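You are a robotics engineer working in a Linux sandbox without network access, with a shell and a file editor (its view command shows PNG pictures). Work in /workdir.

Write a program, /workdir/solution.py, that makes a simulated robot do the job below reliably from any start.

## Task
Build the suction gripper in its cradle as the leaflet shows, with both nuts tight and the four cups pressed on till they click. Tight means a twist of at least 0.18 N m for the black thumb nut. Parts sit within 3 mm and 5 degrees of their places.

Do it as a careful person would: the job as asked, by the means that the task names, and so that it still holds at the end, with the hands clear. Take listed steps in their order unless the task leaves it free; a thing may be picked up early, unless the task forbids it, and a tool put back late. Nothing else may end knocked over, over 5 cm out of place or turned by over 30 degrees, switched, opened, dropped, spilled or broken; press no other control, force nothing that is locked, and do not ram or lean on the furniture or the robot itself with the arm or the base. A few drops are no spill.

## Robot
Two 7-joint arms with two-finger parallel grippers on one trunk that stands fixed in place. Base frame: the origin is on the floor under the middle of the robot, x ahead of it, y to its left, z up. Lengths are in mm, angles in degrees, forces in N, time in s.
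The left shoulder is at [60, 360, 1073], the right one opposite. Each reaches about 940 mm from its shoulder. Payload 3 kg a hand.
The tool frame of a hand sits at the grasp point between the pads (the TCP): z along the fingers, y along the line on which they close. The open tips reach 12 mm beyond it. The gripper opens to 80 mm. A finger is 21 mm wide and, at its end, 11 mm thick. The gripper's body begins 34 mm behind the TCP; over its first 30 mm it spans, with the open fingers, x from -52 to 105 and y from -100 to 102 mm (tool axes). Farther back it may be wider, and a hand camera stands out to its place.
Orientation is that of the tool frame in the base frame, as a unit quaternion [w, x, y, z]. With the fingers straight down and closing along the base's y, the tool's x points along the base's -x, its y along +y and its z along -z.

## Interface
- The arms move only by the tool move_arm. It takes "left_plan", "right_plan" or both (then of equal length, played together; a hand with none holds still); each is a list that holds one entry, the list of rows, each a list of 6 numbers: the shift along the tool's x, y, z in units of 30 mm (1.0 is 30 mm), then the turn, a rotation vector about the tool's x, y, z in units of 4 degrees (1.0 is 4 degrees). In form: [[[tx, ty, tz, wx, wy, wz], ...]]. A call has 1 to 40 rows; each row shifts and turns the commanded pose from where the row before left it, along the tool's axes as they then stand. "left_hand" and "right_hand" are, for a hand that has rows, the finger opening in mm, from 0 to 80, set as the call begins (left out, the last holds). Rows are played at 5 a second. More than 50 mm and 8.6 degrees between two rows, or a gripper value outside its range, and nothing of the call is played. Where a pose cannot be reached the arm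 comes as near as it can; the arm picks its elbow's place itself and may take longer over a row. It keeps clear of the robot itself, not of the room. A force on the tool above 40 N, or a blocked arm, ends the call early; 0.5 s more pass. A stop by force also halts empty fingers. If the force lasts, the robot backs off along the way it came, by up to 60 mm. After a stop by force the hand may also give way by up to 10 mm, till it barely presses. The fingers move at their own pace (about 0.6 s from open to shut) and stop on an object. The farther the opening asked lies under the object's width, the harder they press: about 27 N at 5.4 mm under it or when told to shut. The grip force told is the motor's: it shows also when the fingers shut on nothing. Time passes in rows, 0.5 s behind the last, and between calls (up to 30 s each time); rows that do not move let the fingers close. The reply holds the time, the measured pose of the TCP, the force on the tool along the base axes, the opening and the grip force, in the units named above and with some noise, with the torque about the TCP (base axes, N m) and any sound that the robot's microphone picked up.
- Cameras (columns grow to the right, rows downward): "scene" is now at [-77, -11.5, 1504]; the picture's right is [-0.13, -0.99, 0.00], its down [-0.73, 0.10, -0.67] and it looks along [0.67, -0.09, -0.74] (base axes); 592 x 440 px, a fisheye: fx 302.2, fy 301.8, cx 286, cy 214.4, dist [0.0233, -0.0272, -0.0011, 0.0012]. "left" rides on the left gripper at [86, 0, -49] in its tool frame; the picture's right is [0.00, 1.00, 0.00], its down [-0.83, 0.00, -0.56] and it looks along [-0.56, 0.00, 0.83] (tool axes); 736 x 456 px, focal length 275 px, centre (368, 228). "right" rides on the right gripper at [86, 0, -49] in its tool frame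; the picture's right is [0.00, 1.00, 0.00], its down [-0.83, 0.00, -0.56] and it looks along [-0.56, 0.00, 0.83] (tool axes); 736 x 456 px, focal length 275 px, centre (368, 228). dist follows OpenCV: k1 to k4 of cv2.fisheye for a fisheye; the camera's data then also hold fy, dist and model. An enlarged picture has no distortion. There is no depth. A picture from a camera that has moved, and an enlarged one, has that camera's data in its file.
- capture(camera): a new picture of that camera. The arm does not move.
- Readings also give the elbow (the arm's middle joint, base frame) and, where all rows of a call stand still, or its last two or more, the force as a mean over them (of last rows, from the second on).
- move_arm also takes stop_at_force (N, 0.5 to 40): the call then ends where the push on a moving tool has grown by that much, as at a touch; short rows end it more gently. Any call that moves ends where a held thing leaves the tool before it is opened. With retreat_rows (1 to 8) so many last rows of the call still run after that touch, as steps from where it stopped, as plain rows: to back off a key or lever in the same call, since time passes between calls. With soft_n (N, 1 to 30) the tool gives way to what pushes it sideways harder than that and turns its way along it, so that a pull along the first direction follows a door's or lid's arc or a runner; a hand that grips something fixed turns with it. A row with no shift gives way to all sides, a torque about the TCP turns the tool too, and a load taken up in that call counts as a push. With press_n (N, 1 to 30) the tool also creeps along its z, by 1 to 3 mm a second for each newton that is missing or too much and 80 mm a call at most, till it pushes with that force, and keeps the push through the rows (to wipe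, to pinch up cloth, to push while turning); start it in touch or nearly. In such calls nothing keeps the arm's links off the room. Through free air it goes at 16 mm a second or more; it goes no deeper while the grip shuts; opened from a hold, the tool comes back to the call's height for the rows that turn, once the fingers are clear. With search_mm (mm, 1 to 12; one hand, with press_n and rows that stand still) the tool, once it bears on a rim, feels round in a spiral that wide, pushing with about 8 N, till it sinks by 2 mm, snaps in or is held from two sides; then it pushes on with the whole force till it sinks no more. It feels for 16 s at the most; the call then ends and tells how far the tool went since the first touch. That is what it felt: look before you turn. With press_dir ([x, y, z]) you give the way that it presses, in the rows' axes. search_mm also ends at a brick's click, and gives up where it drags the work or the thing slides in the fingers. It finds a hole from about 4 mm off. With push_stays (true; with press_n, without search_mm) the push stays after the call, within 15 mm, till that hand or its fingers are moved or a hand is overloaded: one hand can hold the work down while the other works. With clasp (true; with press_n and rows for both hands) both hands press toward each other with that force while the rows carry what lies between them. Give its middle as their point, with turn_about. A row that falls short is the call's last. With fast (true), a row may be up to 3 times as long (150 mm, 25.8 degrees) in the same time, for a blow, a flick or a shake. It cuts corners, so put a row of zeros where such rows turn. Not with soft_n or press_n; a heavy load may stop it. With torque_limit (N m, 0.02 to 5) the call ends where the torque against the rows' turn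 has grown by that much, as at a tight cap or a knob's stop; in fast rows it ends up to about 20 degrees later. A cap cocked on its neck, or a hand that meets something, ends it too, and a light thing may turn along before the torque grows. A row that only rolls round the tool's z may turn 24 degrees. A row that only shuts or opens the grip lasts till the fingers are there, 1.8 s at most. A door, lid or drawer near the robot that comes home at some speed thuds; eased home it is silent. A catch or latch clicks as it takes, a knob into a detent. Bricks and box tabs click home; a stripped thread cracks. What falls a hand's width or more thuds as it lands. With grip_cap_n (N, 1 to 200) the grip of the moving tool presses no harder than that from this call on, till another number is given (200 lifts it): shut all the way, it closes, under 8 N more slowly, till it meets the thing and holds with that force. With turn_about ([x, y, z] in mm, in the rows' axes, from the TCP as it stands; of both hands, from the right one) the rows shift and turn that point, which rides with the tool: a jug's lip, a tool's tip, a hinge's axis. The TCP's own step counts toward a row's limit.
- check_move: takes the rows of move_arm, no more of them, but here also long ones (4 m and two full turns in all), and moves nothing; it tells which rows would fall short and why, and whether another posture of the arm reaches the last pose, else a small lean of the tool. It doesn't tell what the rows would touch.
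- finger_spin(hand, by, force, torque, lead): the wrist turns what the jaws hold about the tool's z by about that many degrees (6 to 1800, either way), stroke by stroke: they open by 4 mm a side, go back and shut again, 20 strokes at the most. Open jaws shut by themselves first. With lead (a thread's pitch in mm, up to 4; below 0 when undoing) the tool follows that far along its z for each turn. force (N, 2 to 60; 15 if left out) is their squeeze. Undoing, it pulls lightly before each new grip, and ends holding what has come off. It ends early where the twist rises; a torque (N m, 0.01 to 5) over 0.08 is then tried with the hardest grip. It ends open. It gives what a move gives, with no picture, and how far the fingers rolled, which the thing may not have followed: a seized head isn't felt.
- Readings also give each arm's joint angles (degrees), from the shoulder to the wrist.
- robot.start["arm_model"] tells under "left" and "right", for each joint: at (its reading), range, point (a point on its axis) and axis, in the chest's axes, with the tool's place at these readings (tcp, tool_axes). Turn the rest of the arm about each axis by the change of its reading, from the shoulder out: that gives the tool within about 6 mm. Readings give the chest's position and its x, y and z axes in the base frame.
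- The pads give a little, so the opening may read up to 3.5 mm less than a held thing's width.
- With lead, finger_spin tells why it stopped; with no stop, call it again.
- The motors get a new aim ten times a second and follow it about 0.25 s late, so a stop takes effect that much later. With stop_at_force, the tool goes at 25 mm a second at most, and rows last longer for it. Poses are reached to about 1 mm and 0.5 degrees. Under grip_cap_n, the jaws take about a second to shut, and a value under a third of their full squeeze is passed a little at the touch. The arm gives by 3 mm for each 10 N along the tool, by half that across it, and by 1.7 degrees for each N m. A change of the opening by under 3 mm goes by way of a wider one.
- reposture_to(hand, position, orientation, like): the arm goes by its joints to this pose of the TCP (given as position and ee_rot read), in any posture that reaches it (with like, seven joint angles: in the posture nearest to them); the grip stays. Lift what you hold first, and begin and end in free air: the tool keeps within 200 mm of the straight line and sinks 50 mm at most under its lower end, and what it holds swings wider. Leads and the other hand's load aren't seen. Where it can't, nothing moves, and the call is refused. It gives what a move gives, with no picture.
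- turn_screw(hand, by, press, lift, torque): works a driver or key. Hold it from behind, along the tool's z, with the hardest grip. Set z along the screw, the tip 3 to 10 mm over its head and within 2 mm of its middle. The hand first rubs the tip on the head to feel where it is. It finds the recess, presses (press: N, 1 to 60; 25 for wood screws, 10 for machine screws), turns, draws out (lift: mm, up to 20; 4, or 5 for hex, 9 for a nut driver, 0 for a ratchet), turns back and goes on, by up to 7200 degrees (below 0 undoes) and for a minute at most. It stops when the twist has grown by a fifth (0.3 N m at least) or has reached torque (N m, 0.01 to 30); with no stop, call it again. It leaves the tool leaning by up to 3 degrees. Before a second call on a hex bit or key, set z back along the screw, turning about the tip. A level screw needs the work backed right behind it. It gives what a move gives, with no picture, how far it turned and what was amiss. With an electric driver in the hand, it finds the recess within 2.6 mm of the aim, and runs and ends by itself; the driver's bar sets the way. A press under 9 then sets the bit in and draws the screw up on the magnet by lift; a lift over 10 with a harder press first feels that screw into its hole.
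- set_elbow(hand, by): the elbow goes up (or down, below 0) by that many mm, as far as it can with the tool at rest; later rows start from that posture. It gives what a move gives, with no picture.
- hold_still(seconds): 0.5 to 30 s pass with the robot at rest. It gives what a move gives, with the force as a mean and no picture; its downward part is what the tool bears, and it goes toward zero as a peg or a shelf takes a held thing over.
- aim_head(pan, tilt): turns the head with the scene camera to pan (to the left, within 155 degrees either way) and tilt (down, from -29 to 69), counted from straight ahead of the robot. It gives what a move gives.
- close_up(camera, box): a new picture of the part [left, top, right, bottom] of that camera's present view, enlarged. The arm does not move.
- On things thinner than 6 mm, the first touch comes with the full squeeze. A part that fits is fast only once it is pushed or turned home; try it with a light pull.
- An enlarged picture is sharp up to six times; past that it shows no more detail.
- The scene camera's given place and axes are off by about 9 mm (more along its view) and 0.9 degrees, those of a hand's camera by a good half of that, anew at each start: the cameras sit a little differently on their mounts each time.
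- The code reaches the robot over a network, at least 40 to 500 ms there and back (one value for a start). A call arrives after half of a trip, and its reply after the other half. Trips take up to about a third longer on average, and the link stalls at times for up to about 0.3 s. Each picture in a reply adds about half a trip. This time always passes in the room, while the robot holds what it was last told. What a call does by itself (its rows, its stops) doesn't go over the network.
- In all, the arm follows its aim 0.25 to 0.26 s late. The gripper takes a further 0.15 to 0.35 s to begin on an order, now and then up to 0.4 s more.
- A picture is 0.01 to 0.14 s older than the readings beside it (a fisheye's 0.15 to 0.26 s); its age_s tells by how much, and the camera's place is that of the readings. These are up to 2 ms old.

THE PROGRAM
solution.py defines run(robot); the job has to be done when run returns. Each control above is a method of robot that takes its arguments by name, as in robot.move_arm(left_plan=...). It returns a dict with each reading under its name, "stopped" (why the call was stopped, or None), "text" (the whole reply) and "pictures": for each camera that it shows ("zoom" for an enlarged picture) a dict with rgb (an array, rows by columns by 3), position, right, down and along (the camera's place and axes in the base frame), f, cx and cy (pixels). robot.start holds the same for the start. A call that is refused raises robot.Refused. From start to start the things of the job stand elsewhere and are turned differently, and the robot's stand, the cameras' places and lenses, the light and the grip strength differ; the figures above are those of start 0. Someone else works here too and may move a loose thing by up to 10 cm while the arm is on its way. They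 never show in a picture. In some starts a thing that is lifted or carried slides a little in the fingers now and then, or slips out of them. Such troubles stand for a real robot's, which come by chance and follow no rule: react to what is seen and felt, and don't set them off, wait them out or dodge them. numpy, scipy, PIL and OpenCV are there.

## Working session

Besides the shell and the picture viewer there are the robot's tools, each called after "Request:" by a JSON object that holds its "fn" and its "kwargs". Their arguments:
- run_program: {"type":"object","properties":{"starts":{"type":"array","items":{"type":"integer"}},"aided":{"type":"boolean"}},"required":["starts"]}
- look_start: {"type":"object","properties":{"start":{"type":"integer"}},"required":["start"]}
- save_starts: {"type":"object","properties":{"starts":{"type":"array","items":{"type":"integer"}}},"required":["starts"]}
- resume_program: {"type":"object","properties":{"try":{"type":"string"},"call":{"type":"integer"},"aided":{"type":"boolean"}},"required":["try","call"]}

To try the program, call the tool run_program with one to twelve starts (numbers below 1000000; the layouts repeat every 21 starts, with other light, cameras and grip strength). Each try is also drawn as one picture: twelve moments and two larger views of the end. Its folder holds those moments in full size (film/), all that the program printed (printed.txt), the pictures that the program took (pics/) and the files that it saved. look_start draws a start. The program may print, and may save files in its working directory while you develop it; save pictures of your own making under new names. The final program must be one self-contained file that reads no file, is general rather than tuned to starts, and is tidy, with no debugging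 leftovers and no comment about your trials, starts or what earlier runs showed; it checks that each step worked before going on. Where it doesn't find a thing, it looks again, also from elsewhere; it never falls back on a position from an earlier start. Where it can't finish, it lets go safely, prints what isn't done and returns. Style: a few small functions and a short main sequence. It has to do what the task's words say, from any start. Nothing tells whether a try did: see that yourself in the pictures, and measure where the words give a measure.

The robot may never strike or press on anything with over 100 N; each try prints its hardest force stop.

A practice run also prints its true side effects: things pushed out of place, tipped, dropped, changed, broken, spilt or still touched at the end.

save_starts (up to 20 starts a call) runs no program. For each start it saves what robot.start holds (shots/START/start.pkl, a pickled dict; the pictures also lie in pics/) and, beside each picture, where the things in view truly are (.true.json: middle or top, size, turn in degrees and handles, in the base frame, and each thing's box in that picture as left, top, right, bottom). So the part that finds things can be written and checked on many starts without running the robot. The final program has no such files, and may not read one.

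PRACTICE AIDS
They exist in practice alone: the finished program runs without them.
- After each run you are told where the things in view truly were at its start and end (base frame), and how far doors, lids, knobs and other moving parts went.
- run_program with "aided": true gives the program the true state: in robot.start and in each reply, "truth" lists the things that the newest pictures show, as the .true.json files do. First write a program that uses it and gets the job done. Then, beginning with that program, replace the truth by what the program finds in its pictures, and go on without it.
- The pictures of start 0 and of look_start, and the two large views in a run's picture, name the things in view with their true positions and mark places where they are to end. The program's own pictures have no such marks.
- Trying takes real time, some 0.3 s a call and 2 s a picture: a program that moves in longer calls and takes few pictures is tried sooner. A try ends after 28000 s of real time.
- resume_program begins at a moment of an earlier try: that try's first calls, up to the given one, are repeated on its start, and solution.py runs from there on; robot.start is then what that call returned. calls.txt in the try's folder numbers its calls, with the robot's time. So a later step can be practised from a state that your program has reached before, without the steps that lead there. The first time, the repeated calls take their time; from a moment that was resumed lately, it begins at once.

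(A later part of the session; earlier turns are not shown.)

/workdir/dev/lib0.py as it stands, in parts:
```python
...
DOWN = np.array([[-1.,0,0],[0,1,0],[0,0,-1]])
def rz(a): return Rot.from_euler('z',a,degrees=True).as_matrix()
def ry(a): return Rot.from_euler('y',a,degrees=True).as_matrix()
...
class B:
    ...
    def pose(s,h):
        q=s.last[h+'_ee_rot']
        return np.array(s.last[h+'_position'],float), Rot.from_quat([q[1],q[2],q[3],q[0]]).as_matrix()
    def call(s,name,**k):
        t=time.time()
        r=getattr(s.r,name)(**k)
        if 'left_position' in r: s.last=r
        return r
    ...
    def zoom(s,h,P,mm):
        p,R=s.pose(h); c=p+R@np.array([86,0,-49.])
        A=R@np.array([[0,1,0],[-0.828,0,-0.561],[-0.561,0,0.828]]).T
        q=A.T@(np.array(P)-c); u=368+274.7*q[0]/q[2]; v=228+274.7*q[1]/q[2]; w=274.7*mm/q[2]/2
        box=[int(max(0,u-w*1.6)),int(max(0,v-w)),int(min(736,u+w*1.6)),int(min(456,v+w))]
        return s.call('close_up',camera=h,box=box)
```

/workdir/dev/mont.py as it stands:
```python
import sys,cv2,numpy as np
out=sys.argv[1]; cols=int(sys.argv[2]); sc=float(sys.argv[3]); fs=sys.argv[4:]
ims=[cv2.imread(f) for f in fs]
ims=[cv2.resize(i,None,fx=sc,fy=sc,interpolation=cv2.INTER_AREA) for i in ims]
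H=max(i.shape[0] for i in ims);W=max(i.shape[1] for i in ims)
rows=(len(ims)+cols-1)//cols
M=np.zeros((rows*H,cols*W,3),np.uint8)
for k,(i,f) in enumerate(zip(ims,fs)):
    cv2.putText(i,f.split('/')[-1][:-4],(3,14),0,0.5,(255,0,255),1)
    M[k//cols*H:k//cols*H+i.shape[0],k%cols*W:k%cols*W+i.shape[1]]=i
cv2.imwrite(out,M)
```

View /tmp/a.png

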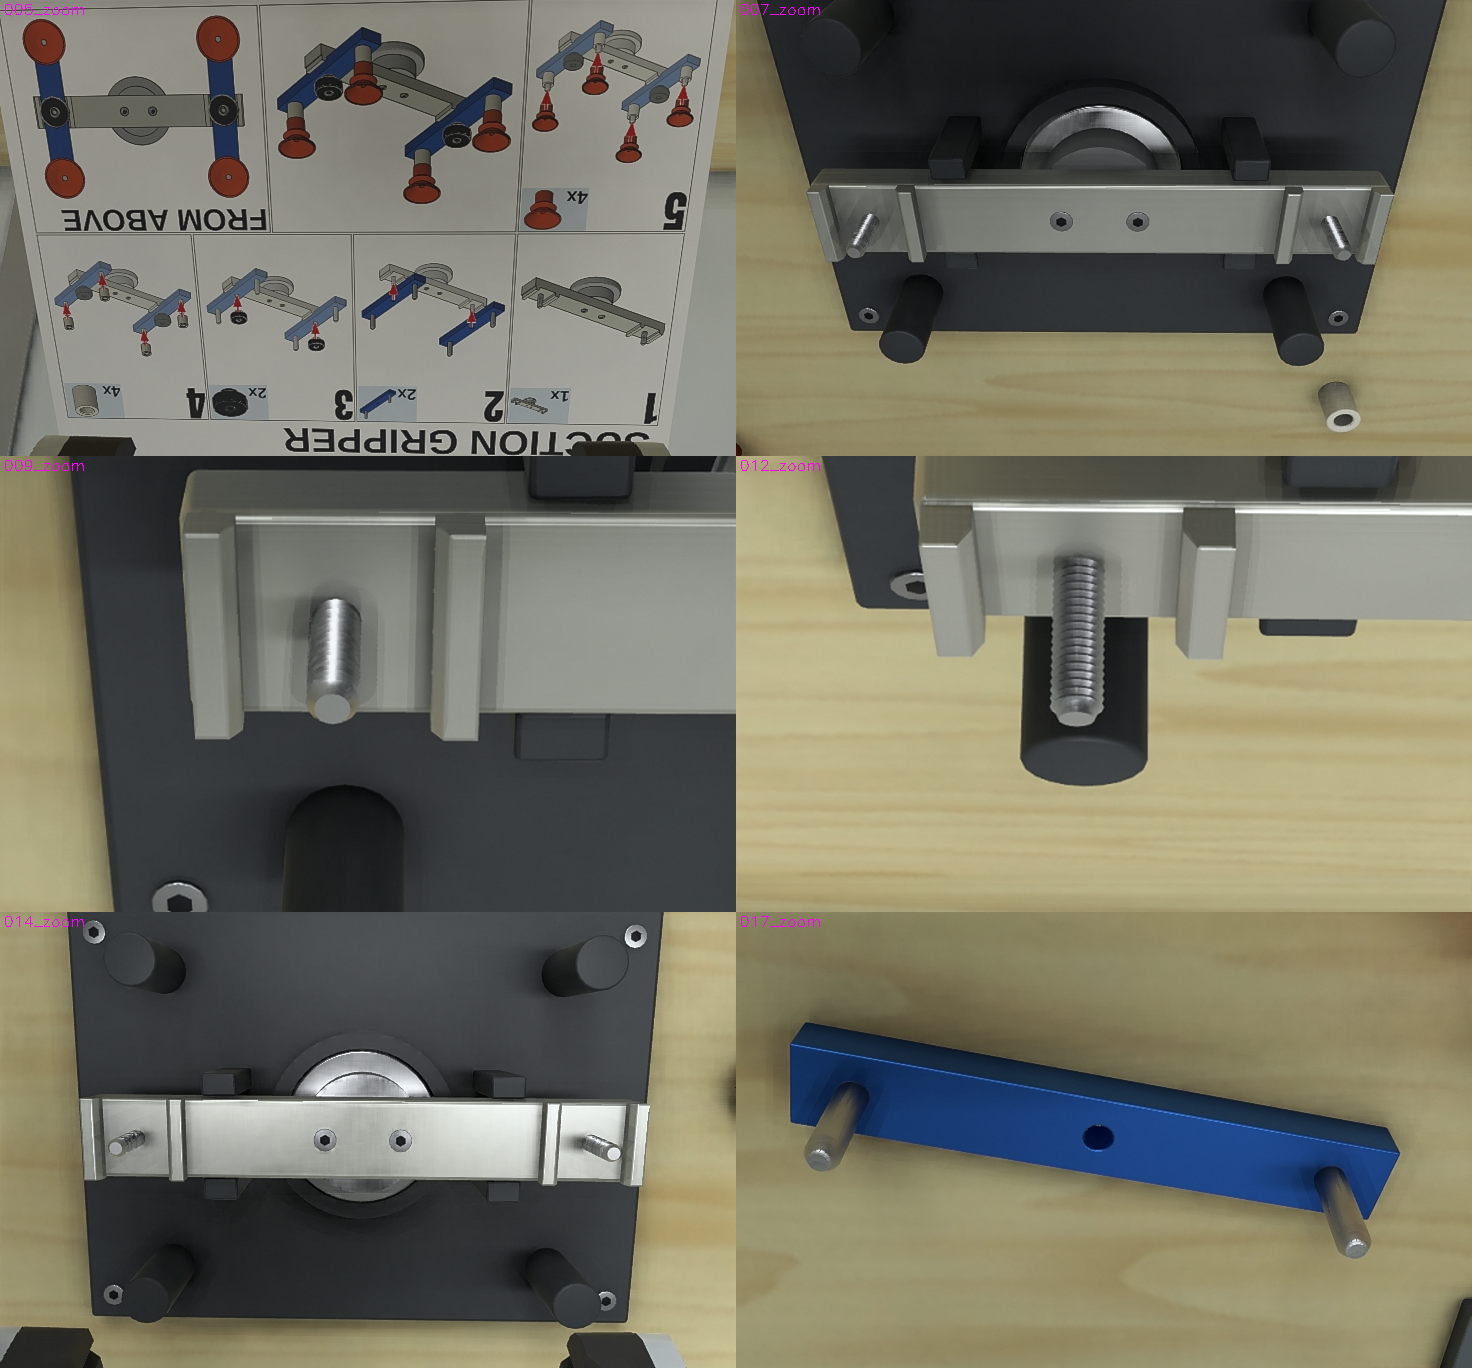

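View /tmp/b.png

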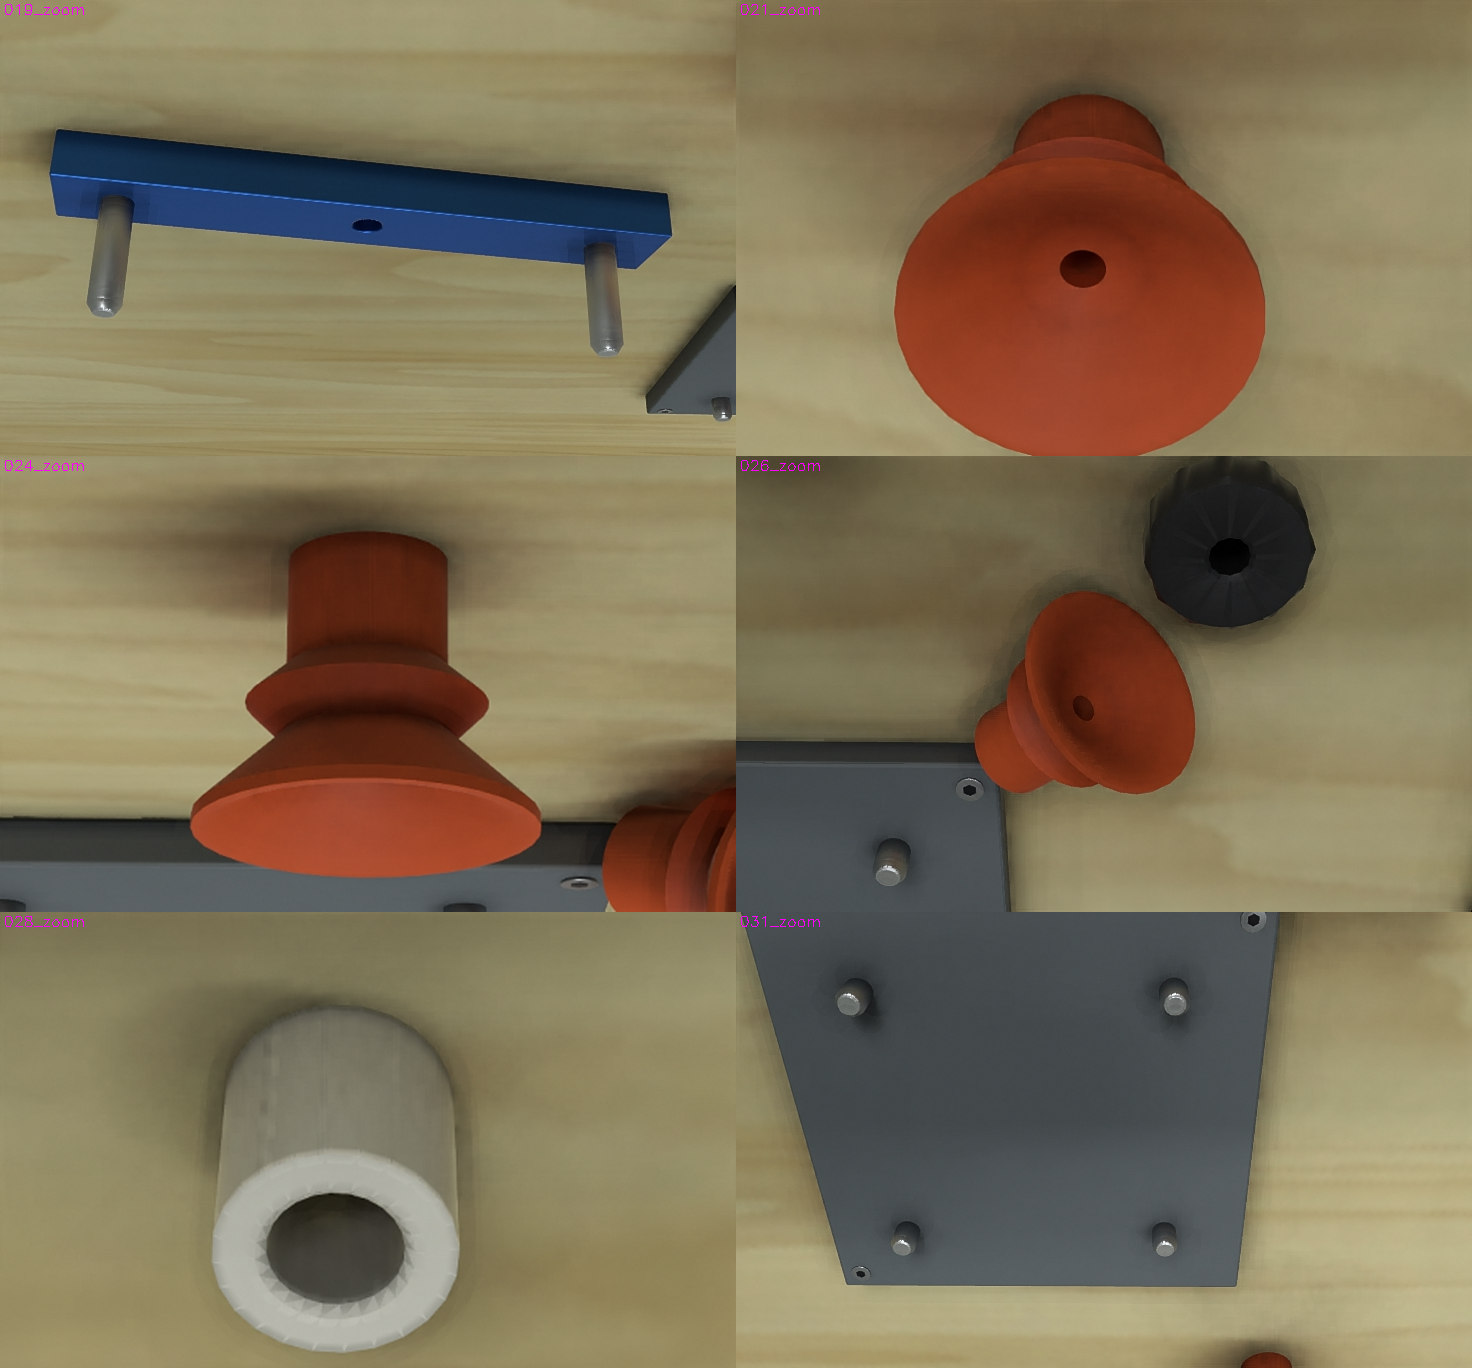

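```bash
cd /workdir
cat dev/lib0.py > solution.py; cat >> solution.py <<'EOF'
def ori(yaw,lean,head):
    return rz(head)@ry(-lean)@rz(-head)@rz(yaw)@DOWN
class C(B):
    def __init__(s,robot):
        super().__init__(robot); s.cmd={h:B.pose(s,h) for h in('left','right')}
    def mv(s,h,p,R=None,still=0,quiet=False,**k):
        p0,R0=s.cmd[h]; p=np.array(p,float)
        if R is None: R=R0
        rv=Rot.from_matrix(R0.T@R).as_rotvec()
        n=int(max(1,np.ceil(np.linalg.norm(p-p0)/40),np.ceil(np.degrees(np.linalg.norm(rv))/8)))
        out=[]
        for i in range(n):
            Ri=R0@Rot.from_rotvec(rv*i/n).as_matrix()
            out.append([float(v) for v in np.r_[Ri.T@(p-p0)/n/30,np.degrees(rv)/n/4]])
        r=s.call('move_arm',**{h+'_plan':[out+[[0]*6]*still]},**k)
        s.cmd[h]=(p,R); p1,R1=s.pose(h)
        print('mv',h,p.round(1),'err',(p1-p).round(1),np.degrees(Rot.from_matrix(R1@R.T).as_rotvec()).round(2),r['stopped'],'t',r['clock'],r[h+'_joint angles'])
        return r
    def view(s,h,T,d,yaw,lean,head):
        R=ori(yaw,lean,head); p=np.array(T)-d*R@np.array([-0.561,0,0.828])-R@np.array([86,0,-49.])
        s.mv(h,p,R,still=2)
def run(robot):
    b=C(robot); T=np.array([714,12,775.])
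    b.mv('right',[450,-400,1050],DOWN)
    b.mv('left',[600,200,950],DOWN)
    for i in range(2):
        r=b.call('hold_still',seconds=1); print(r['left_position'])
    for d in [[.5,0,0]]*4+[[-.5,0,0]]*4+[[0,.5,0]]*4+[[0,-.5,0]]*4+[[0,0,-1]]*3+[[0,0,1]]*3:
        b.mv('left',b.cmd['left'][0]+d)
    for h,sg in(('left',1),('right',-1)):
        for yaw,lean,d in[(45,0,230),(0,0,200),(-45,0,260),(-100,10,230),(-170,15,230),(-200,35,220),(-200,35,300),(-100,10,230),(-20,20,260)]:
            b.view(h,T,d,yaw*sg,lean,-25*sg)
            b.zoom(h,T,200)
        b.mv(h,[450,400*sg,1050],DOWN)
    b.mv('left',[600,130,950],rz(-90)@DOWN,left_hand=30,still=3)
    b.mv('right',[600,-130,900],rz(90)@ry(-50)@DOWN)
    b.zoom('right',[600,130,990],220)
    b.mv('left',[600,130,950],DOWN)
    b.zoom('right',[600,130,990],220)
    b.mv('left',[600,130,950],rz(80)@DOWN)
    b.zoom('right',[600,130,990],220)
    b.call('capture',camera='left')
    b.mv('left',[600,130,950],rz(80)@DOWN,left_hand=0,still=5)
    b.zoom('right',[600,130,965],90)
    b.call('capture',camera='left')
EOF
time true
```

```text
real	0m0.000s
user	0m0.000s
sys	0m0.000s
```

Request:
{"fn": "run_program", "kwargs": {"starts": [10]}}

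```text
start 10: the program ran to its end; ended at 92 s after 75 calls; force stops 0; side effects: none; picture: runs/004_start10/film.png
truly, at the start (base frame, mm): cup bar middle [608.0, 235.0, 760.0], turned 25.0 degrees; white sleeve middle [925.0, 287.0, 749.0], turned 115.0 degrees; white sleeve middle [679.0, 339.0, 749.0], turned -105.0 degrees; cup bar middle [639.0, -223.0, 760.0], turned 175.0 degrees; white sleeve middle [595.0, 131.0, 749.0], turned -146.0 degrees; white sleeve middle [728.0, 204.0, 749.0], turned 159.0 degrees; black thumb nut middle [760.0, 394.0, 748.0], turned 23.0 degrees; orange suction cup middle [564.0, -116.0, 756.0], turned 99.0 degrees; orange suction cup middle [919.0, -226.0, 756.0], turned 1.0 degrees; black thumb nut middle [557.0, -38.0, 748.0], turned 64.0 degrees; orange suction cup middle [832.0, -426.0, 756.0], turned -179.0 degrees; orange suction cup middle [556.0, -295.0, 756.0], turned -160.0 degrees; gripper beam middle [714.0, 12.0, 775.0], turned -90.0 degrees
truly, at the end (base frame, mm): cup bar middle [608.0, 235.0, 760.0], turned 25.0 degrees; white sleeve middle [925.0, 287.0, 749.0], turned 115.0 degrees; white sleeve middle [679.0, 339.0, 749.0], turned -105.0 degrees; cup bar middle [639.0, -223.0, 760.0], turned 175.0 degrees; white sleeve middle [595.0, 131.0, 749.0], turned -146.0 degrees; white sleeve middle [728.0, 204.0, 749.0], turned 159.0 degrees; black thumb nut middle [760.0, 394.0, 748.0], turned 23.0 degrees; orange suction cup middle [564.0, -116.0, 756.0], turned 99.0 degrees; black thumb nut middle [557.0, -38.0, 748.0], turned 64.0 degrees; orange suction cup middle [832.0, -426.0, 756.0], turned -179.0 degrees; orange suction cup middle [556.0, -295.0, 756.0], turned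 -160.0 degrees; gripper beam middle [714.0, 12.0, 775.0], turned -90.0 degrees
, 42.1, -121.7]
mv left [673.8  34.3 905.5] err [-0.2  0.5  0.5] [-0.02 -0.07 -0.05] None t 37.9 [-2.4, 34.7, 26.6, 109.8, -72.5, 9.7, -115.4]
mv left [674.2  38.5 985.4] err [0.5 1.1 0.3] [-0.05 -0.06  0.06] None t 39.6 [-12.6, 27.2, 39.0, 113.6, -56.1, 15.3, -131.1]
mv left [699.4  64.7 912.4] err [0.2 0.6 0.4] [ 0.15 -0.18  0.09] None t 43.3 [0.1, 36.3, 28.2, 98.2, -24.6, 41.1, -60.3]
mv left [609.5  55.  910.9] err [ 0.1 -0.3  0. ] [ 0.08 -0.16  0.03] None t 46.5 [18.0, 20.6, 10.0, 124.2, -15.8, 16.0, 21.3]
mv left [ 450.  400. 1050.] err [ 1.5  1.2 -2.4] [-0.34 -0.23  0.11] None t 49.4 [-5.3, -25.6, -0.9, 148.5, 0.1, 56.9, -6.0]
mv right [683.6  42.4 916.4] err [0.3 1.9 1.4] [0.04 0.11 0.08] None t 53.0 [30.6, 44.5, 3.3, 74.9, -2.5, 60.8, 79.1]
mv right [687.8  12.  891.6] err [-0.4  0.5 -0.2] [-0.11  0.   -0.  ] None t 55.4 [22.9, 44.0, 10.3, 80.4, -8.7, 56.4, 35.2]
mv right [671.7 -30.3 941.3] err [-1.   0.5 -0.2] [-0.06 -0.15 -0.23] None t 57.7 [13.1, 34.4, 18.8, 90.7, -12.7, 56.9, -9.1]
mv right [699.4 -40.7 912.4] err [0.  0.6 0.4] [-0.02 -0.02  0.18] None t 60.1 [4.2, 37.7, 26.2, 95.2, -23.5, 42.3, -59.7]
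mv right [722.1 -11.5 920.7] err [-0.4 -0.5 -0. ] [ 0.06 -0.01  0.17] None t 63.0 [-1.7, 44.4, 36.5, 89.2, -36.9, 42.4, -121.7]
mv right [673.8 -10.3 905.5] err [ 0.4 -0.1  0.4] [ 0.04 -0.17  0.04] None t 65.1 [2.9, 35.3, 23.6, 107.7, -69.0, 10.2, -116.1]
mv right [674.2 -14.5 985.4] err [-0.8 -0.3 -0.4] [ 0.02 -0.07  0.05] None t 66.8 [-6.4, 27.6, 35.0, 111.4, -54.6, 15.8, -130.1]
mv right [699.4 -40.7 912.4] err [-0.2 -0.1  0.2] [-0.01 -0.02  0.02] None t 70.5 [4.9, 37.3, 25.2, 95.4, -22.5, 41.8, -60.1]
mv right [609.5 -31.  910.9] err [0.3 0.2 0.2] [ 0.16 -0.11 -0.1 ] None t 73.7 [23.1, 21.9, 7.1, 121.7, -13.9, 16.8, 21.9]
mv right [ 450. -400. 1050.] err [1.1 0.6 0.7] [ 0.23 -0.11  0.11] None t 76.6 [-0.9, -26.0, -4.8, 148.2, -2.0, 57.6, -4.3]
mv left [600. 130. 950.] err [ 0.6 -1.9 -0.2] [0.   0.   0.08] None t 80.2 [13.2, 15.4, 10.4, 117.6, -3.7, 47.4, -64.1]
mv right [ 600. -130.  900.] err [ 0.3  0.1 -0.5] [ 0.01 -0.28  0.23] None t 83.3 [26.1, 22.2, -14.1, 121.5, 75.6, 56.0, -133.8]
mv left [600. 130. 950.] err [ 0.2 -0.4  1.2] [-0.11 -0.23  0.23] None t 86.4 [22.5, 14.8, 0.7, 118.0, -0.2, 47.1, 23.4]
mv left [600. 130. 950.] err [0.5 0.4 0.3] [-0.25 -0.06  0.18] None t 89.3 [30.6, 15.0, -7.9, 117.8, 3.1, 47.2, 101.1]
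mv left [600. 130. 950.] err [0.5 0.1 0.4] [-0.25 -0.06  0.1 ] None t 91.7 [30.6, 15.0, -7.9, 117.8, 3.1, 47.2, 101.0]
```

```bash
cd /workdir; head -30 runs/004_start10/printed.txt | cut -c1-90; cd runs/004_start10/pics; Z=($(ls *zoom.png)); python3 /workdir/dev/mont.py /tmp/a.png 3 0.6 ${Z[@]:0:9}; python3 /workdir/dev/mont.py /tmp/b.png 2 1 ${Z[@]:18:4} $(ls 0[6-9]*left.png); cat ${Z[0]%.png}.json; cd /workdir;  python3 -c "
import pickle
print([(pickle.load(open(f'shots/{s}/start.pkl','rb'))['pictures'][c]['f']) for s in range(20) for c in ('left','right')])"
```

```text
mv right [ 450. -400. 1050.] err [1.3 0.6 1.1] [0.23 0.   0.11] None t 2.3 [7.9, -26.5, -1
mv left [600. 200. 950.] err [-2.3  1.2 -0.1] [0.11 0.23 0.  ] None t 3.8 [7.4, 11.3, 9.2,
[598.2, 201.7, 949.8]
[598.2, 201.7, 949.8]
mv left [600.5 200.  950. ] err [-1.1  1.8 -0.2] [0. 0. 0.] None t 7.7 [7.3, 11.4, 9.2, 12
mv left [601. 200. 950.] err [-1.2  0.3  0. ] [0. 0. 0.] None t 8.5 [7.4, 11.5, 9.2, 123.1
mv left [601.5 200.  950. ] err [-0.8  0.6 -0.3] [0. 0. 0.] None t 9.2 [7.4, 11.6, 9.2, 12
mv left [602. 200. 950.] err [-1.4  0.5 -0.3] [0. 0. 0.] None t 10.0 [7.4, 11.6, 9.2, 122.
mv left [601.5 200.  950. ] err [-0.9  0.5 -0.3] [0. 0. 0.] None t 10.8 [7.4, 11.6, 9.2, 1
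mv left [601. 200. 950.] err [-0.4  0.5 -0.3] [0. 0. 0.] None t 11.5 [7.4, 11.6, 9.2, 122.
mv left [600.5 200.  950. ] err [-0.7  0.  -0.1] [0. 0. 0.] None t 12.3 [7.4, 11.5, 9.2, 1
mv left [600. 200. 950.] err [-0.1  0.  -0.1] [0. 0. 0.] None t 13.0 [7.4, 11.5, 9.2, 123.
mv left [600.  200.5 950. ] err [-0.2 -0.4  0.3] [0. 0. 0.] None t 13.8 [7.4, 11.4, 9.2, 1
mv left [600. 201. 950.] err [-0.4  0.3  0.6] [0. 0. 0.] None t 14.6 [7.4, 11.3, 9.2, 123.
mv left [600.  201.5 950. ] err [-0.5 -0.3 -0.3] [0. 0. 0.] None t 15.3 [7.4, 11.4, 9.2, 1
mv left [600. 202. 950.] err [-0.5 -0.8 -0.3] [0. 0. 0.] None t 16.1 [7.4, 11.4, 9.2, 123.
mv left [600.  201.5 950. ] err [-0.5 -0.3 -0.3] [0. 0. 0.] None t 16.9 [7.4, 11.4, 9.2, 1
mv left [600. 201. 950.] err [ 0.1  0.3 -0.1] [0. 0. 0.] None t 17.6 [7.3, 11.5, 9.2, 123.
mv left [600.  200.5 950. ] err [0.  0.5 0. ] [0. 0. 0.] None t 18.4 [7.4, 11.5, 9.2, 123.
mv left [600. 200. 950.] err [0.4 0.2 0. ] [0. 0. 0.] None t 19.1 [7.4, 11.5, 9.2, 123.0, 
mv left [600. 200. 949.] err [ 0.2  0.2 -0.1] [0. 0. 0.] None t 20.0 [7.4, 11.6, 9.2, 123.
mv left [600. 200. 948.] err [-0.7 -0.2 -0.1] [0. 0. 0.] None t 20.7 [7.5, 11.6, 9.2, 123.
mv left [600. 200. 947.] err [-0.6 -0.3  0. ] [0. 0. 0.] None t 21.5 [7.5, 11.7, 9.2, 123.
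mv left [600. 200. 948.] err [0.4 0.1 0.3] [0. 0. 0.] None t 22.3 [7.4, 11.7, 9.2, 123.0, 
mv left [600. 200. 949.] err [0.1 0.1 0.1] [0. 0. 0.] None t 23.0 [7.4, 11.6, 9.2, 123.0, 
mv left [600. 200. 950.] err [0.1 1.1 0. ] [0. 0. 0.] None t 23.8 [7.4, 11.5, 9.2, 123.1, 
mv left [683.6 -18.4 916.4] err [-0.8  0.8  2.2] [ 0.04 -0.11  0.03] None t 26.0 [27.5, 41
mv left [687.8  12.  891.6] err [-0.3 -0.6  1.4] [ 0.    0.   -0.11] None t 28.3 [19.6, 41
mv left [671.7  54.3 941.3] err [0.8 0.2 0.1] [-0.19 -0.17  0.23] None t 30.5 [9.3, 32.8, 
mv left [699.4  64.7 912.4] err [-0.5  0.   0.5] [ 0.27  0.2  -0.01] None t 33.0 [0.4, 36.
{"position": [622.6, -78.3, 966.6], "right": [-0.7063, 0.7079, -0.0029], "down": [0.5838, 0.5846, 0.5634], "along": [0.4005, 0.3963, -0.8261], "f": 528.5, "cx": 370.9, "cy": 232.8, "age_s": 0.047}[274.7, 274.7, 274.7, 274.7, 274.7, 274.7, 274.7, 274.7, 274.7, 274.7, 274.7, 274.7, 274.7, 274.7, 274.7, 274.7, 274.7, 274.7, 274.7, 274.7, 274.7, 274.7, 274.7, 274.7, 274.7, 274.7, 274.7, 274.7, 274.7, 274.7, 274.7, 274.7, 274.7, 274.7, 274.7, 274.7, 274.7, 274.7, 274.7, 274.7]
```

View /tmp/a.png

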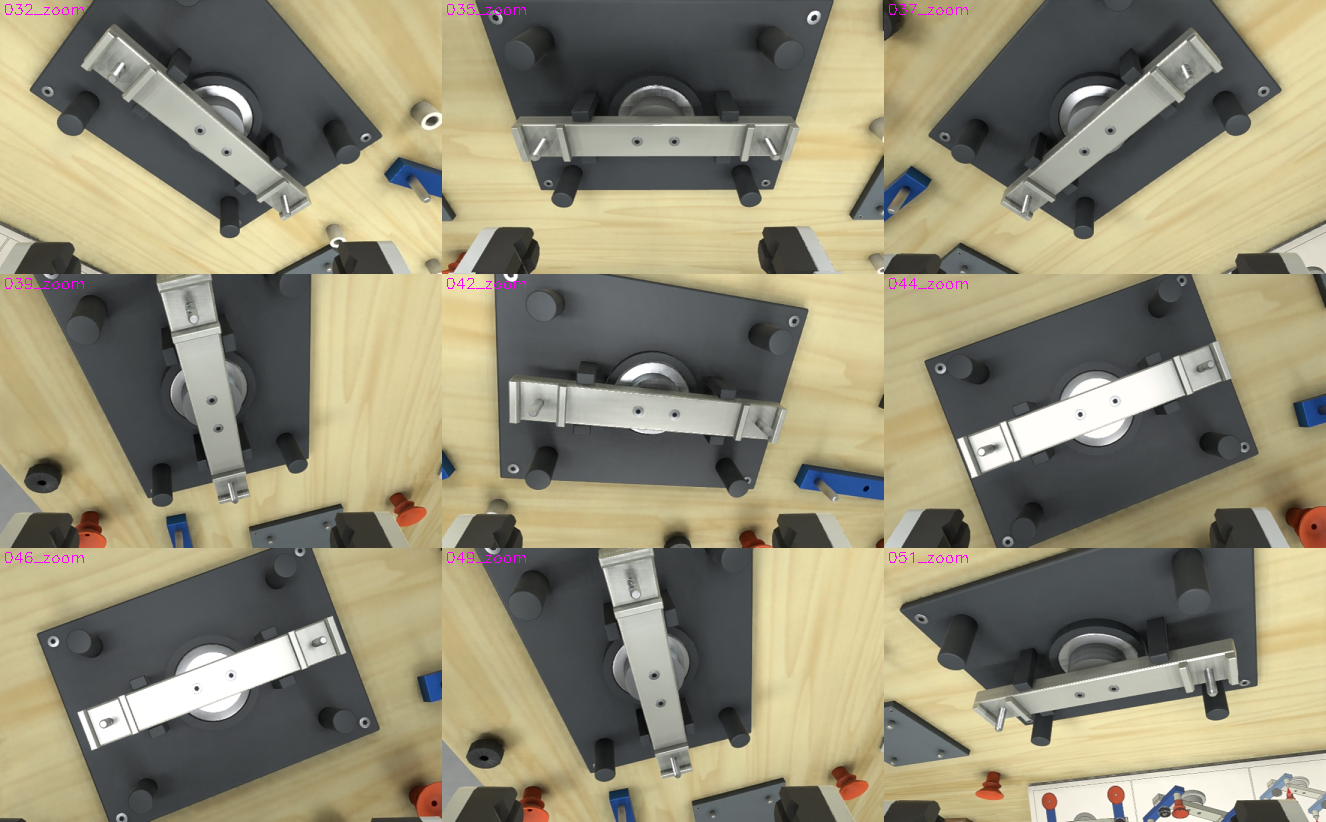

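View /tmp/b.png

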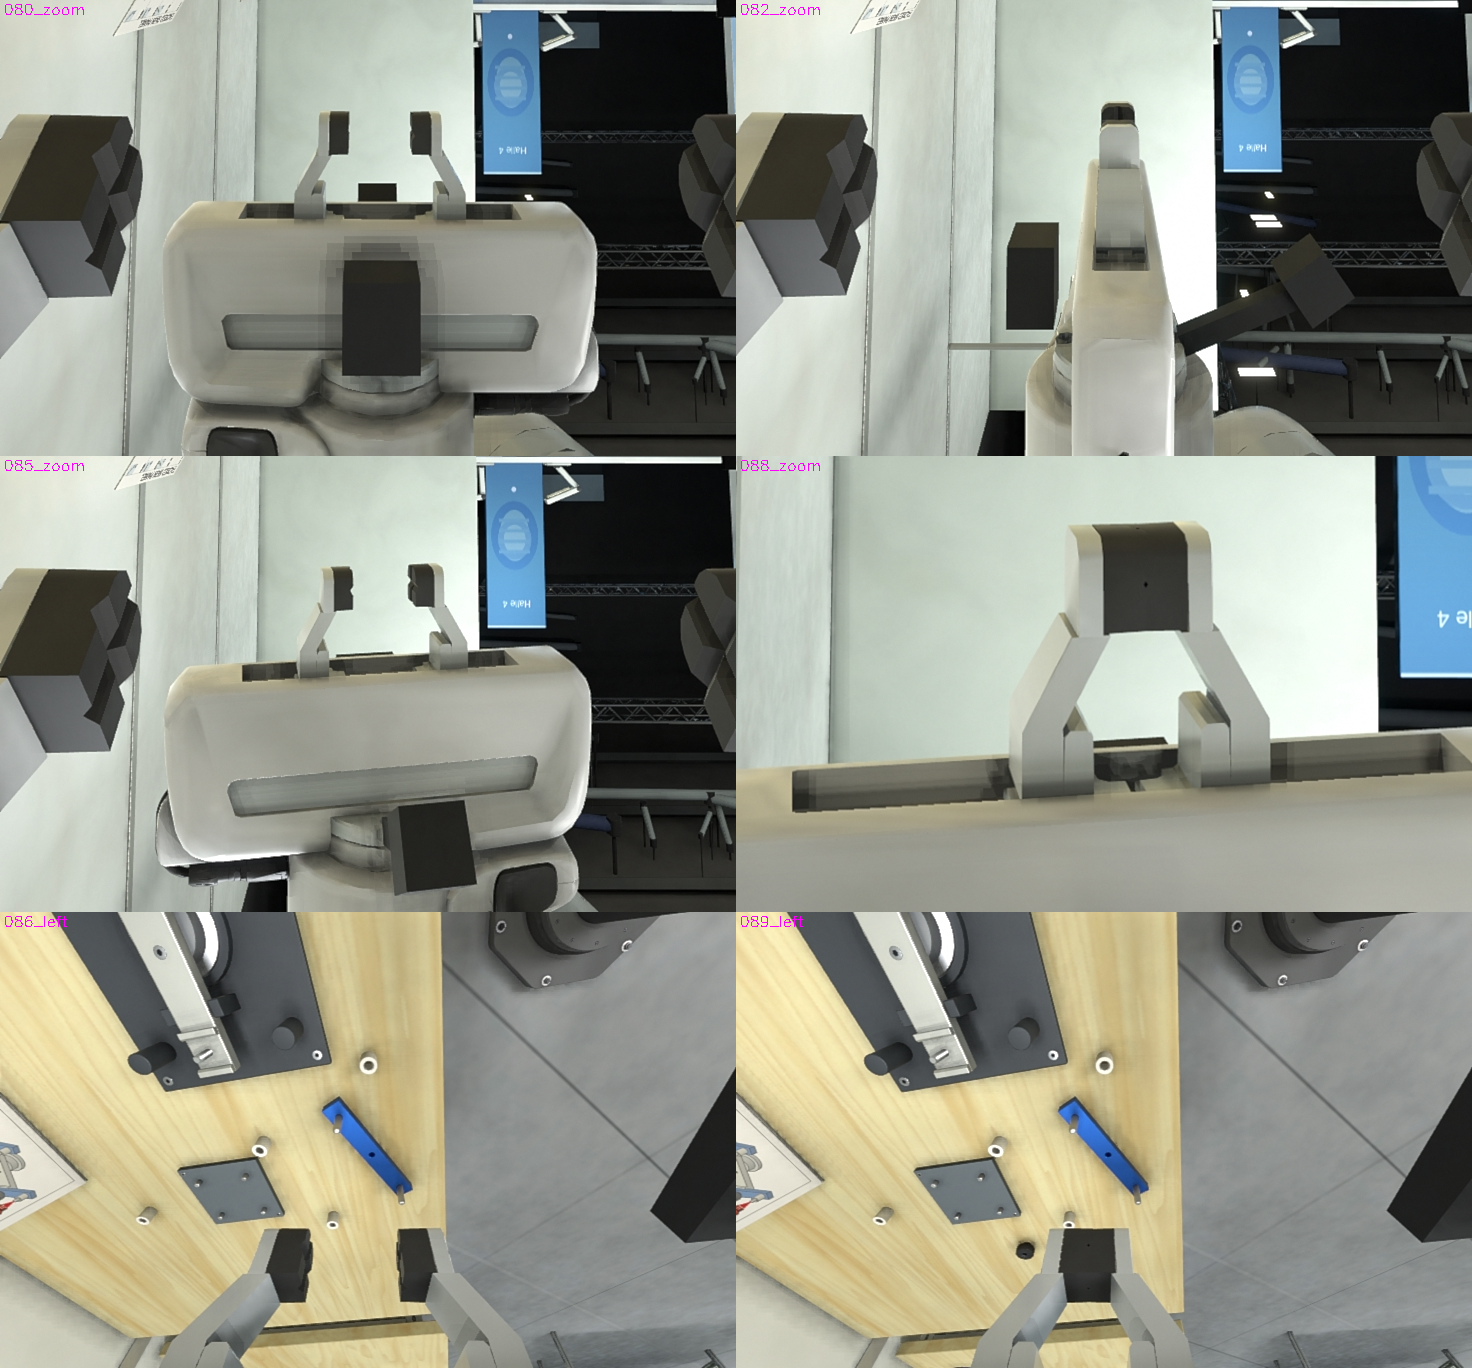

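```bash
cd /workdir; cat > dev/pic.py <<'EOF'
import json,glob,cv2,numpy as np
from scipy.spatial.transform import Rotation as Rot
def load(f):
    d=json.load(open(f.replace('.png','.json'))); d['rgb']=cv2.imread(f)[:,:,::-1].copy()
    for k in('position','right','down','along'): d[k]=np.array(d[k])
    return d
def cam(d,m=np.zeros(6)):
    A=np.array([d['right'],d['down'],d['along']]).T
    u,_,v=np.linalg.svd(A);A=u@v
    return d['position']+A@m[:3],A@Rot.from_rotvec(m[3:6]).as_matrix()
def proj(d,P,m=np.zeros(6)):
    c,A=cam(d,m); q=(np.asarray(P)-c)@A
    f=d['f']*(1+(m[6] if len(m)>6 else 0))
    return q[...,:2]/q[...,2:]*f+[d['cx'],d['cy']]
def back(d,uv,axis,val,m=np.zeros(6)):
    c,A=cam(d,m); r=A@np.array([(uv[0]-d['cx'])/d['f'],(uv[1]-d['cy'])/d['f'],1])
    return c+r*(val-c[axis])/r[axis]
EOF
cat > /tmp/t.py <<'EOF'
import sys; sys.path.insert(0,'dev')
from pic import *
from scipy.optimize import least_squares
np.set_printoptions(precision=2,suppress=True,linewidth=160)
d=load('runs/004_start10/pics/082_zoom.png')
for n,uv,y in [('tip',(381,103),140),('box',(271,240),115),('box',(322,223),145),('box',(275,223),145),('box',(271,329),115),('box',(322,329),115),('cam',(573,234),145),('cam',(538,272),115),('cam',(618,297),130),('cam',(578,328),115),('body',(353,160),160),('body',(410,160),160)]:
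    print(n,back(d,uv,1,y)-[600,130,950])
fs=sorted(glob.glob('runs/004_start10/pics/*zoom.png'))[:18]
D=[load(f) for f in fs]
d=D[1]
for uv,z in [((90,28),748),((620,28),748),((178,305),748),((566,305),748),((325,236),780),((388,236),780)]: print(back(d,uv,2,z)-[714,12,0])
EOF
python3 /tmp/t.py
```

```text
tip [ -5.    10.   -16.91]
box [ 45.89 -15.    39.97]
box [24.47 15.   42.87]
box [48.05 15.   42.92]
box [ 45.25 -15.    78.68]
box [ 22.08 -15.    78.62]
cam [-101.34   15.     47.86]
cam [-76.57 -15.    53.71]
cam [-117.87   -0.     71.15]
cam [-94.22 -15.    77.93]
body [ 9.42 30.   16.2 ]
body [-20.61  30.    16.13]
[ -76.36 -109.81  748.  ]
[-76.14  98.22 748.  ]
[  71.5  -109.73  748.  ]
[ 71.62 112.85 748.  ]
[  0.95 -19.17 780.  ]
[  0.97   7.89 780.  ]
```

```bash
cd /workdir; cat > /tmp/t.py <<'EOF'
import sys; sys.path.insert(0,'dev')
from pic import *
from scipy.optimize import least_squares
np.set_printoptions(precision=2,suppress=True,linewidth=160)
fs=sorted(glob.glob('runs/004_start10/pics/*zoom.png'))[:18]
D=[load(f) for f in fs]
P0=np.array([[-76,-104,748],[-76,104,748],[76,-104,748],[76,104,748],[0,-13.5,780],[0,13.5,780]])+[714.,12,0]
def patch(d,P,m,R,s=0.2):
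    g=np.arange(-R,R+1e-6,s); X,Y=np.meshgrid(g,g)
    Q=np.stack([X,Y,0*X],-1)+P
    uv=proj(d,Q,m).astype(np.float32)-0.5
    return cv2.remap(cv2.cvtColor(d['rgb'],cv2.COLOR_RGB2GRAY).astype(np.float32),uv[...,0],uv[...,1],cv2.INTER_LINEAR),g
def screw(d,P,m,R):
    im,g=patch(d,P,m,R+3.4)
    t=np.arange(-17,18)*.2; r=np.hypot(*np.meshgrid(t,t))
    T=np.clip((r-1.7)/.6,-.5,.5).astype(np.float32); 
    mask=(r<3.3).astype(np.float32)
    c=np.nan_to_num(cv2.matchTemplate(im,T,cv2.TM_CCOEFF_NORMED,mask=mask),posinf=0,neginf=0)
    j,i=np.unravel_index(c.argmax(),c.shape)
    if not(0<i<len(c)-1 and 0<j<len(c)-1): return None,0,im
    dx=.5*(c[j,i-1]-c[j,i+1])/(c[j,i-1]-2*c[j,i]+c[j,i+1]); dy=.5*(c[j-1,i]-c[j+1,i])/(c[j-1,i]-2*c[j,i]+c[j+1,i])
    return proj(d,P+[(i+dx)*.2-R,(j+dy)*.2-R,0],m),c[j,i],im
M=np.zeros((2,7)); P=P0.copy()
for R in(11,3):
    obs=[];ims=[]
    for k,d in enumerate(D):
        row=[]
        for j in range(6):
            uv,sc,im=screw(d,P[j],M[k//9],R); row.append(im)
            if sc>0.8: obs.append((k,j,uv,sc))
        ims.append(np.vstack(row))
    def res(x):
        M=x[:14].reshape(2,7); P=x[14:].reshape(6,3)
        return np.concatenate([proj(D[k],P[j],M[k//9])-uv for k,j,uv,_ in obs])
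    s=least_squares(res,np.r_[M.ravel(),P.ravel()],loss='soft_l1',f_scale=.5,x_scale='jac')
    M=s.x[:14].reshape(2,7); P=s.x[14:].reshape(6,3)
    r=s.fun.reshape(-1,2); print(len(obs),np.median(np.abs(r)),np.abs(r).max()); print(M*[1,1,1,57.3,57.3,57.3,100]); print(P-[714,12,0])
for k in range(18): print(k,np.array([r[i] for i,o in enumerate(obs) if o[0]==k]).ravel())
cv2.imwrite('/tmp/a.png',np.hstack(ims)); np.save('dev/M10.npy',M)
EOF
python3 /tmp/t.py
```

```text
74 0.39522745169765017 1.5671419638696307
[[ 4.31  0.63 -1.04 -0.41  0.33  0.01 -0.14]
 [-6.18  2.38 -2.26  0.11 -0.01 -0.02 -0.97]]
[[ -74.14 -105.01  749.11]
 [ -74.38  104.89  748.33]
 [  75.22 -105.3   748.41]
 [  74.97  104.73  748.95]
 [   0.37  -13.25  784.68]
 [   0.39   12.97  784.61]]
74 0.39520478144233095 1.5700262799340976
[[ 4.31  0.63 -1.04 -0.41  0.33  0.01 -0.14]
 [-6.17  2.39 -2.27  0.11 -0.01 -0.02 -0.97]]
[[ -74.15 -105.02  749.11]
 [ -74.38  104.9   748.33]
 [  75.23 -105.3   748.4 ]
 [  74.98  104.73  748.95]
 [   0.37  -13.25  784.68]
 [   0.39   12.98  784.6 ]]
0 [ 0.29 -0.62 -0.16 -0.75  0.51 -0.01  0.43 -0.13]
1 [ 0.27  0.07  0.3  -0.56  0.21 -0.92 -0.13 -0.22  0.32 -0.19  0.16 -0.15]
2 [-0.6  -0.73 -0.04 -0.76 -0.48 -0.97 -0.47 -1.  ]
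3 [-0.97 -0.05 -0.93  0.  ]
4 [ 0.2   0.33 -0.62  0.43 -0.32  1.34 -0.06  1.22]
5 [-0.03  0.41  0.35 -0.07  0.4   0.43  0.25  0.52  0.48  0.7   0.46  0.66]
6 [0.28 0.32 0.05 0.59 0.41 0.8  0.38 0.81]
7 [-0.57  0.18 -0.46  0.13]
8 [-0.41 -0.31 -0.2  -0.17 -0.22 -0.57 -0.21 -0.64]
9 [0.67 1.17 0.13 1.07 0.27 0.71 0.34 0.62]
10 [ 0.45  0.7   0.39 -0.22  0.44  0.38  0.1   0.94  0.41  0.51  0.4   0.43]
11 [-0.5   0.33 -0.38  0.28 -0.2   0.57 -0.26  0.58]
12 [-0.41 -0.46 -0.39 -0.41]
13 [ 0.19  0.29 -0.4  -0.31 -0.01 -0.34 -0.24 -0.7 ]
14 [ 0.32 -0.64  0.13 -1.14  0.11 -1.03  0.1  -0.6   0.2  -1.54  0.18 -1.57]
15 [ 0.18  0.09  0.01 -0.49 -0.02 -0.18  0.14  0.1   0.17 -0.59  0.07 -0.64]
16 [-0.62 -0.49 -0.63 -0.34]
17 [-0.44  0.25 -0.19  0.23 -0.5   0.72 -0.57  0.68][ WARN:0@6.612] global loadsave.cpp:1063 imwrite_ Unsupported depth image for selected encoder is fallbacked to CV_8U.
```

View /tmp/a.png

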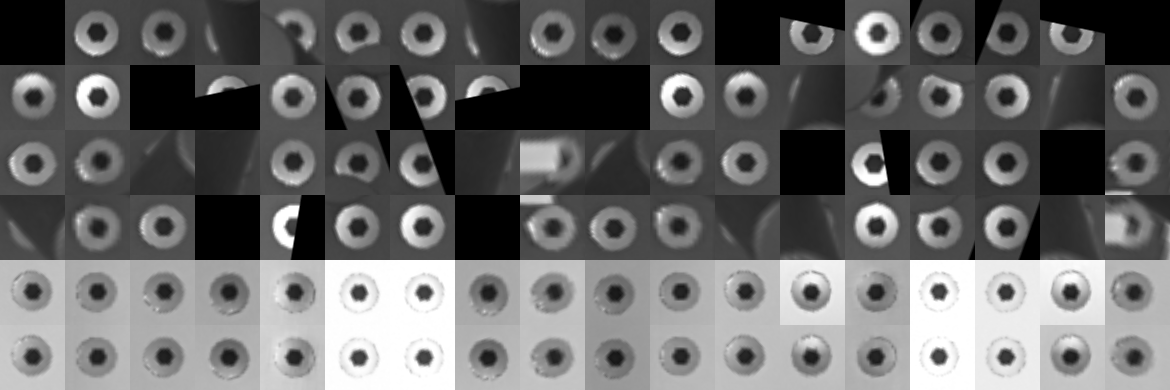

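```bash
cd /workdir; cat >> /tmp/t.py <<'EOF'
print('-----')
def proj2(d,P,m):
    c,A=cam(d,m); q=(np.asarray(P)-c)@A; x=q[:2]/q[2]
    x=x*(1+m[6]+m[7]*(x@x))+m[8:10]
    return x*d['f']+[d['cx'],d['cy']]
for name,free in [('pose',[0,1,2,3,4,5]),('f',[0,1,2,3,4,5,6]),('fk',list(range(8))),('fkc',list(range(10)))]:
  for sep in (0,1):
    def res(x):
        M=np.zeros((2,10)); M[:,free]=x[:2*len(free)].reshape(2,-1); P=x[2*len(free):-6].reshape(6,3)
        e=x[-6:]*sep
        return np.concatenate([proj2(D[k],P[j]+(k//9)*(e[:3]+np.cross(e[3:],P[j]-[714,12,770])),M[k//9])-uv for k,j,uv,_ in obs])
    s=least_squares(res,np.r_[np.zeros(2*len(free)),P.ravel(),np.zeros(6)],x_scale='jac')
    M=np.zeros((2,10)); M[:,free]=s.x[:2*len(free)].reshape(2,-1)
    print(name,sep,s.fun.std().round(3),s.x[-6:]*[1,1,1,57,57,57]); print(M*[1,1,1,57.3,57.3,57.3,100,100,275,275])
    if name=='f' and sep: print(s.x[2*len(free):-6].reshape(6,3)-[714,12,0])
for d in D: print(d['f'],d['cx'],d['cy'],d['age_s'],end=' | ')
EOF
python3 /tmp/t.py 2>&1| sed -n '/-----/,$p'
```

```text
-----
pose 0 0.537 [ 131272.97   23333.45   22733.07 1559549.15 7113774.49 1283361.18]
[[ 4.19  0.56  0.44 -0.41  0.35 -0.02  0.    0.    0.    0.  ]
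 [-6.19  2.04 -2.76  0.05  0.01 -0.05  0.    0.    0.    0.  ]]
pose 1 0.203 [-0.61  0.09 -0.51  0.07 -0.03 -0.32]
[[ 4.2   1.24  0.63 -0.26  0.36 -0.14  0.    0.    0.    0.  ]
 [-5.77  1.26 -2.48 -0.1  -0.09  0.13  0.    0.    0.    0.  ]]
f 0 0.524 [   -6767.47   -12966.      53929.68 -1283134.04  1098951.17 -1638883.64]
[[ 4.26  0.63 -1.01 -0.4   0.34  0.   -0.15  0.    0.    0.  ]
 [-6.23  2.12 -2.17  0.07  0.   -0.03 -0.99  0.    0.    0.  ]]
f 1 0.202 [-0.61  0.09 -0.51  0.07 -0.04 -0.31]
[[ 4.23  1.27  0.45 -0.26  0.35 -0.13 -0.19  0.    0.    0.  ]
 [-5.79  1.29 -2.52 -0.09 -0.08  0.13 -0.25  0.    0.    0.  ]]
[[ -73.22 -104.91  749.01]
 [ -73.89  103.87  748.91]
 [  75.29 -104.42  748.98]
 [  74.78  104.4   748.58]
 [   0.79  -13.22  784.62]
 [   0.71   12.87  784.6 ]]
fk 0 0.521 [  90288.55    7608.91   24263.16 2385117.62  618650.37 3215641.73]
[[ 4.11  0.66  2.48 -0.41  0.38  0.02 -1.3  -2.33  0.    0.  ]
 [-6.18  2.12 -1.16  0.06 -0.01 -0.01 -1.57 -0.87  0.    0.  ]]
fk 1 0.201 [-0.61  0.09 -0.51  0.06 -0.04 -0.27]
[[ 4.22  1.28  1.05 -0.26  0.36 -0.12 -0.46 -0.48  0.    0.  ]
 [-5.77  1.3  -1.58 -0.09 -0.09  0.11 -0.59 -0.71  0.    0.  ]]
fkc 0 0.511 [  38325.32   57774.22   79916.65 1176456.41 1777040.14 3149057.07]
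[[ 4.38  0.67  2.53 -0.41  0.55 -0.07 -1.49 -2.5   1.14  0.03]
 [-6.04  2.02 -2.36  0.26  0.18 -0.1  -1.57  0.29  1.11 -1.09]]
fkc 1 0.198 [-0.6   0.09 -0.54  0.07 -0.06 -0.26]
[[ 4.26  1.25  0.47 -0.18  0.39 -0.17 -0.48 -0.02  0.18 -0.44]
 [-5.74  1.26 -2.52  0.    0.01  0.05 -0.54  0.12  0.55 -0.5 ]]
528.5 370.9 232.8 0.047 | 458.8 367.2 230.5 0.043 | 590.8 371.2 232.3 0.049 | 526.3 367.0 228.0 0.045 | 524.1 368.0 230.9 0.029 | 503.0 368.0 228.9 0.049 | 684.4 366.8 229.2 0.027 | 526.3 370.9 228.0 0.052 | 590.8 369.1 230.2 0.025 | 530.7 372.8 228.0 0.048 | 457.1 368.8 228.0 0.047 | 593.6 370.2 229.1 0.034 | 524.1 368.0 230.9 0.019 | 526.3 369.9 229.9 0.03 | 503.0 369.8 227.1 0.05 | 680.7 369.2 230.5 0.038 | 524.1 369.0 229.0 0.019 | 593.6 369.1 231.2 0.036 | 
```

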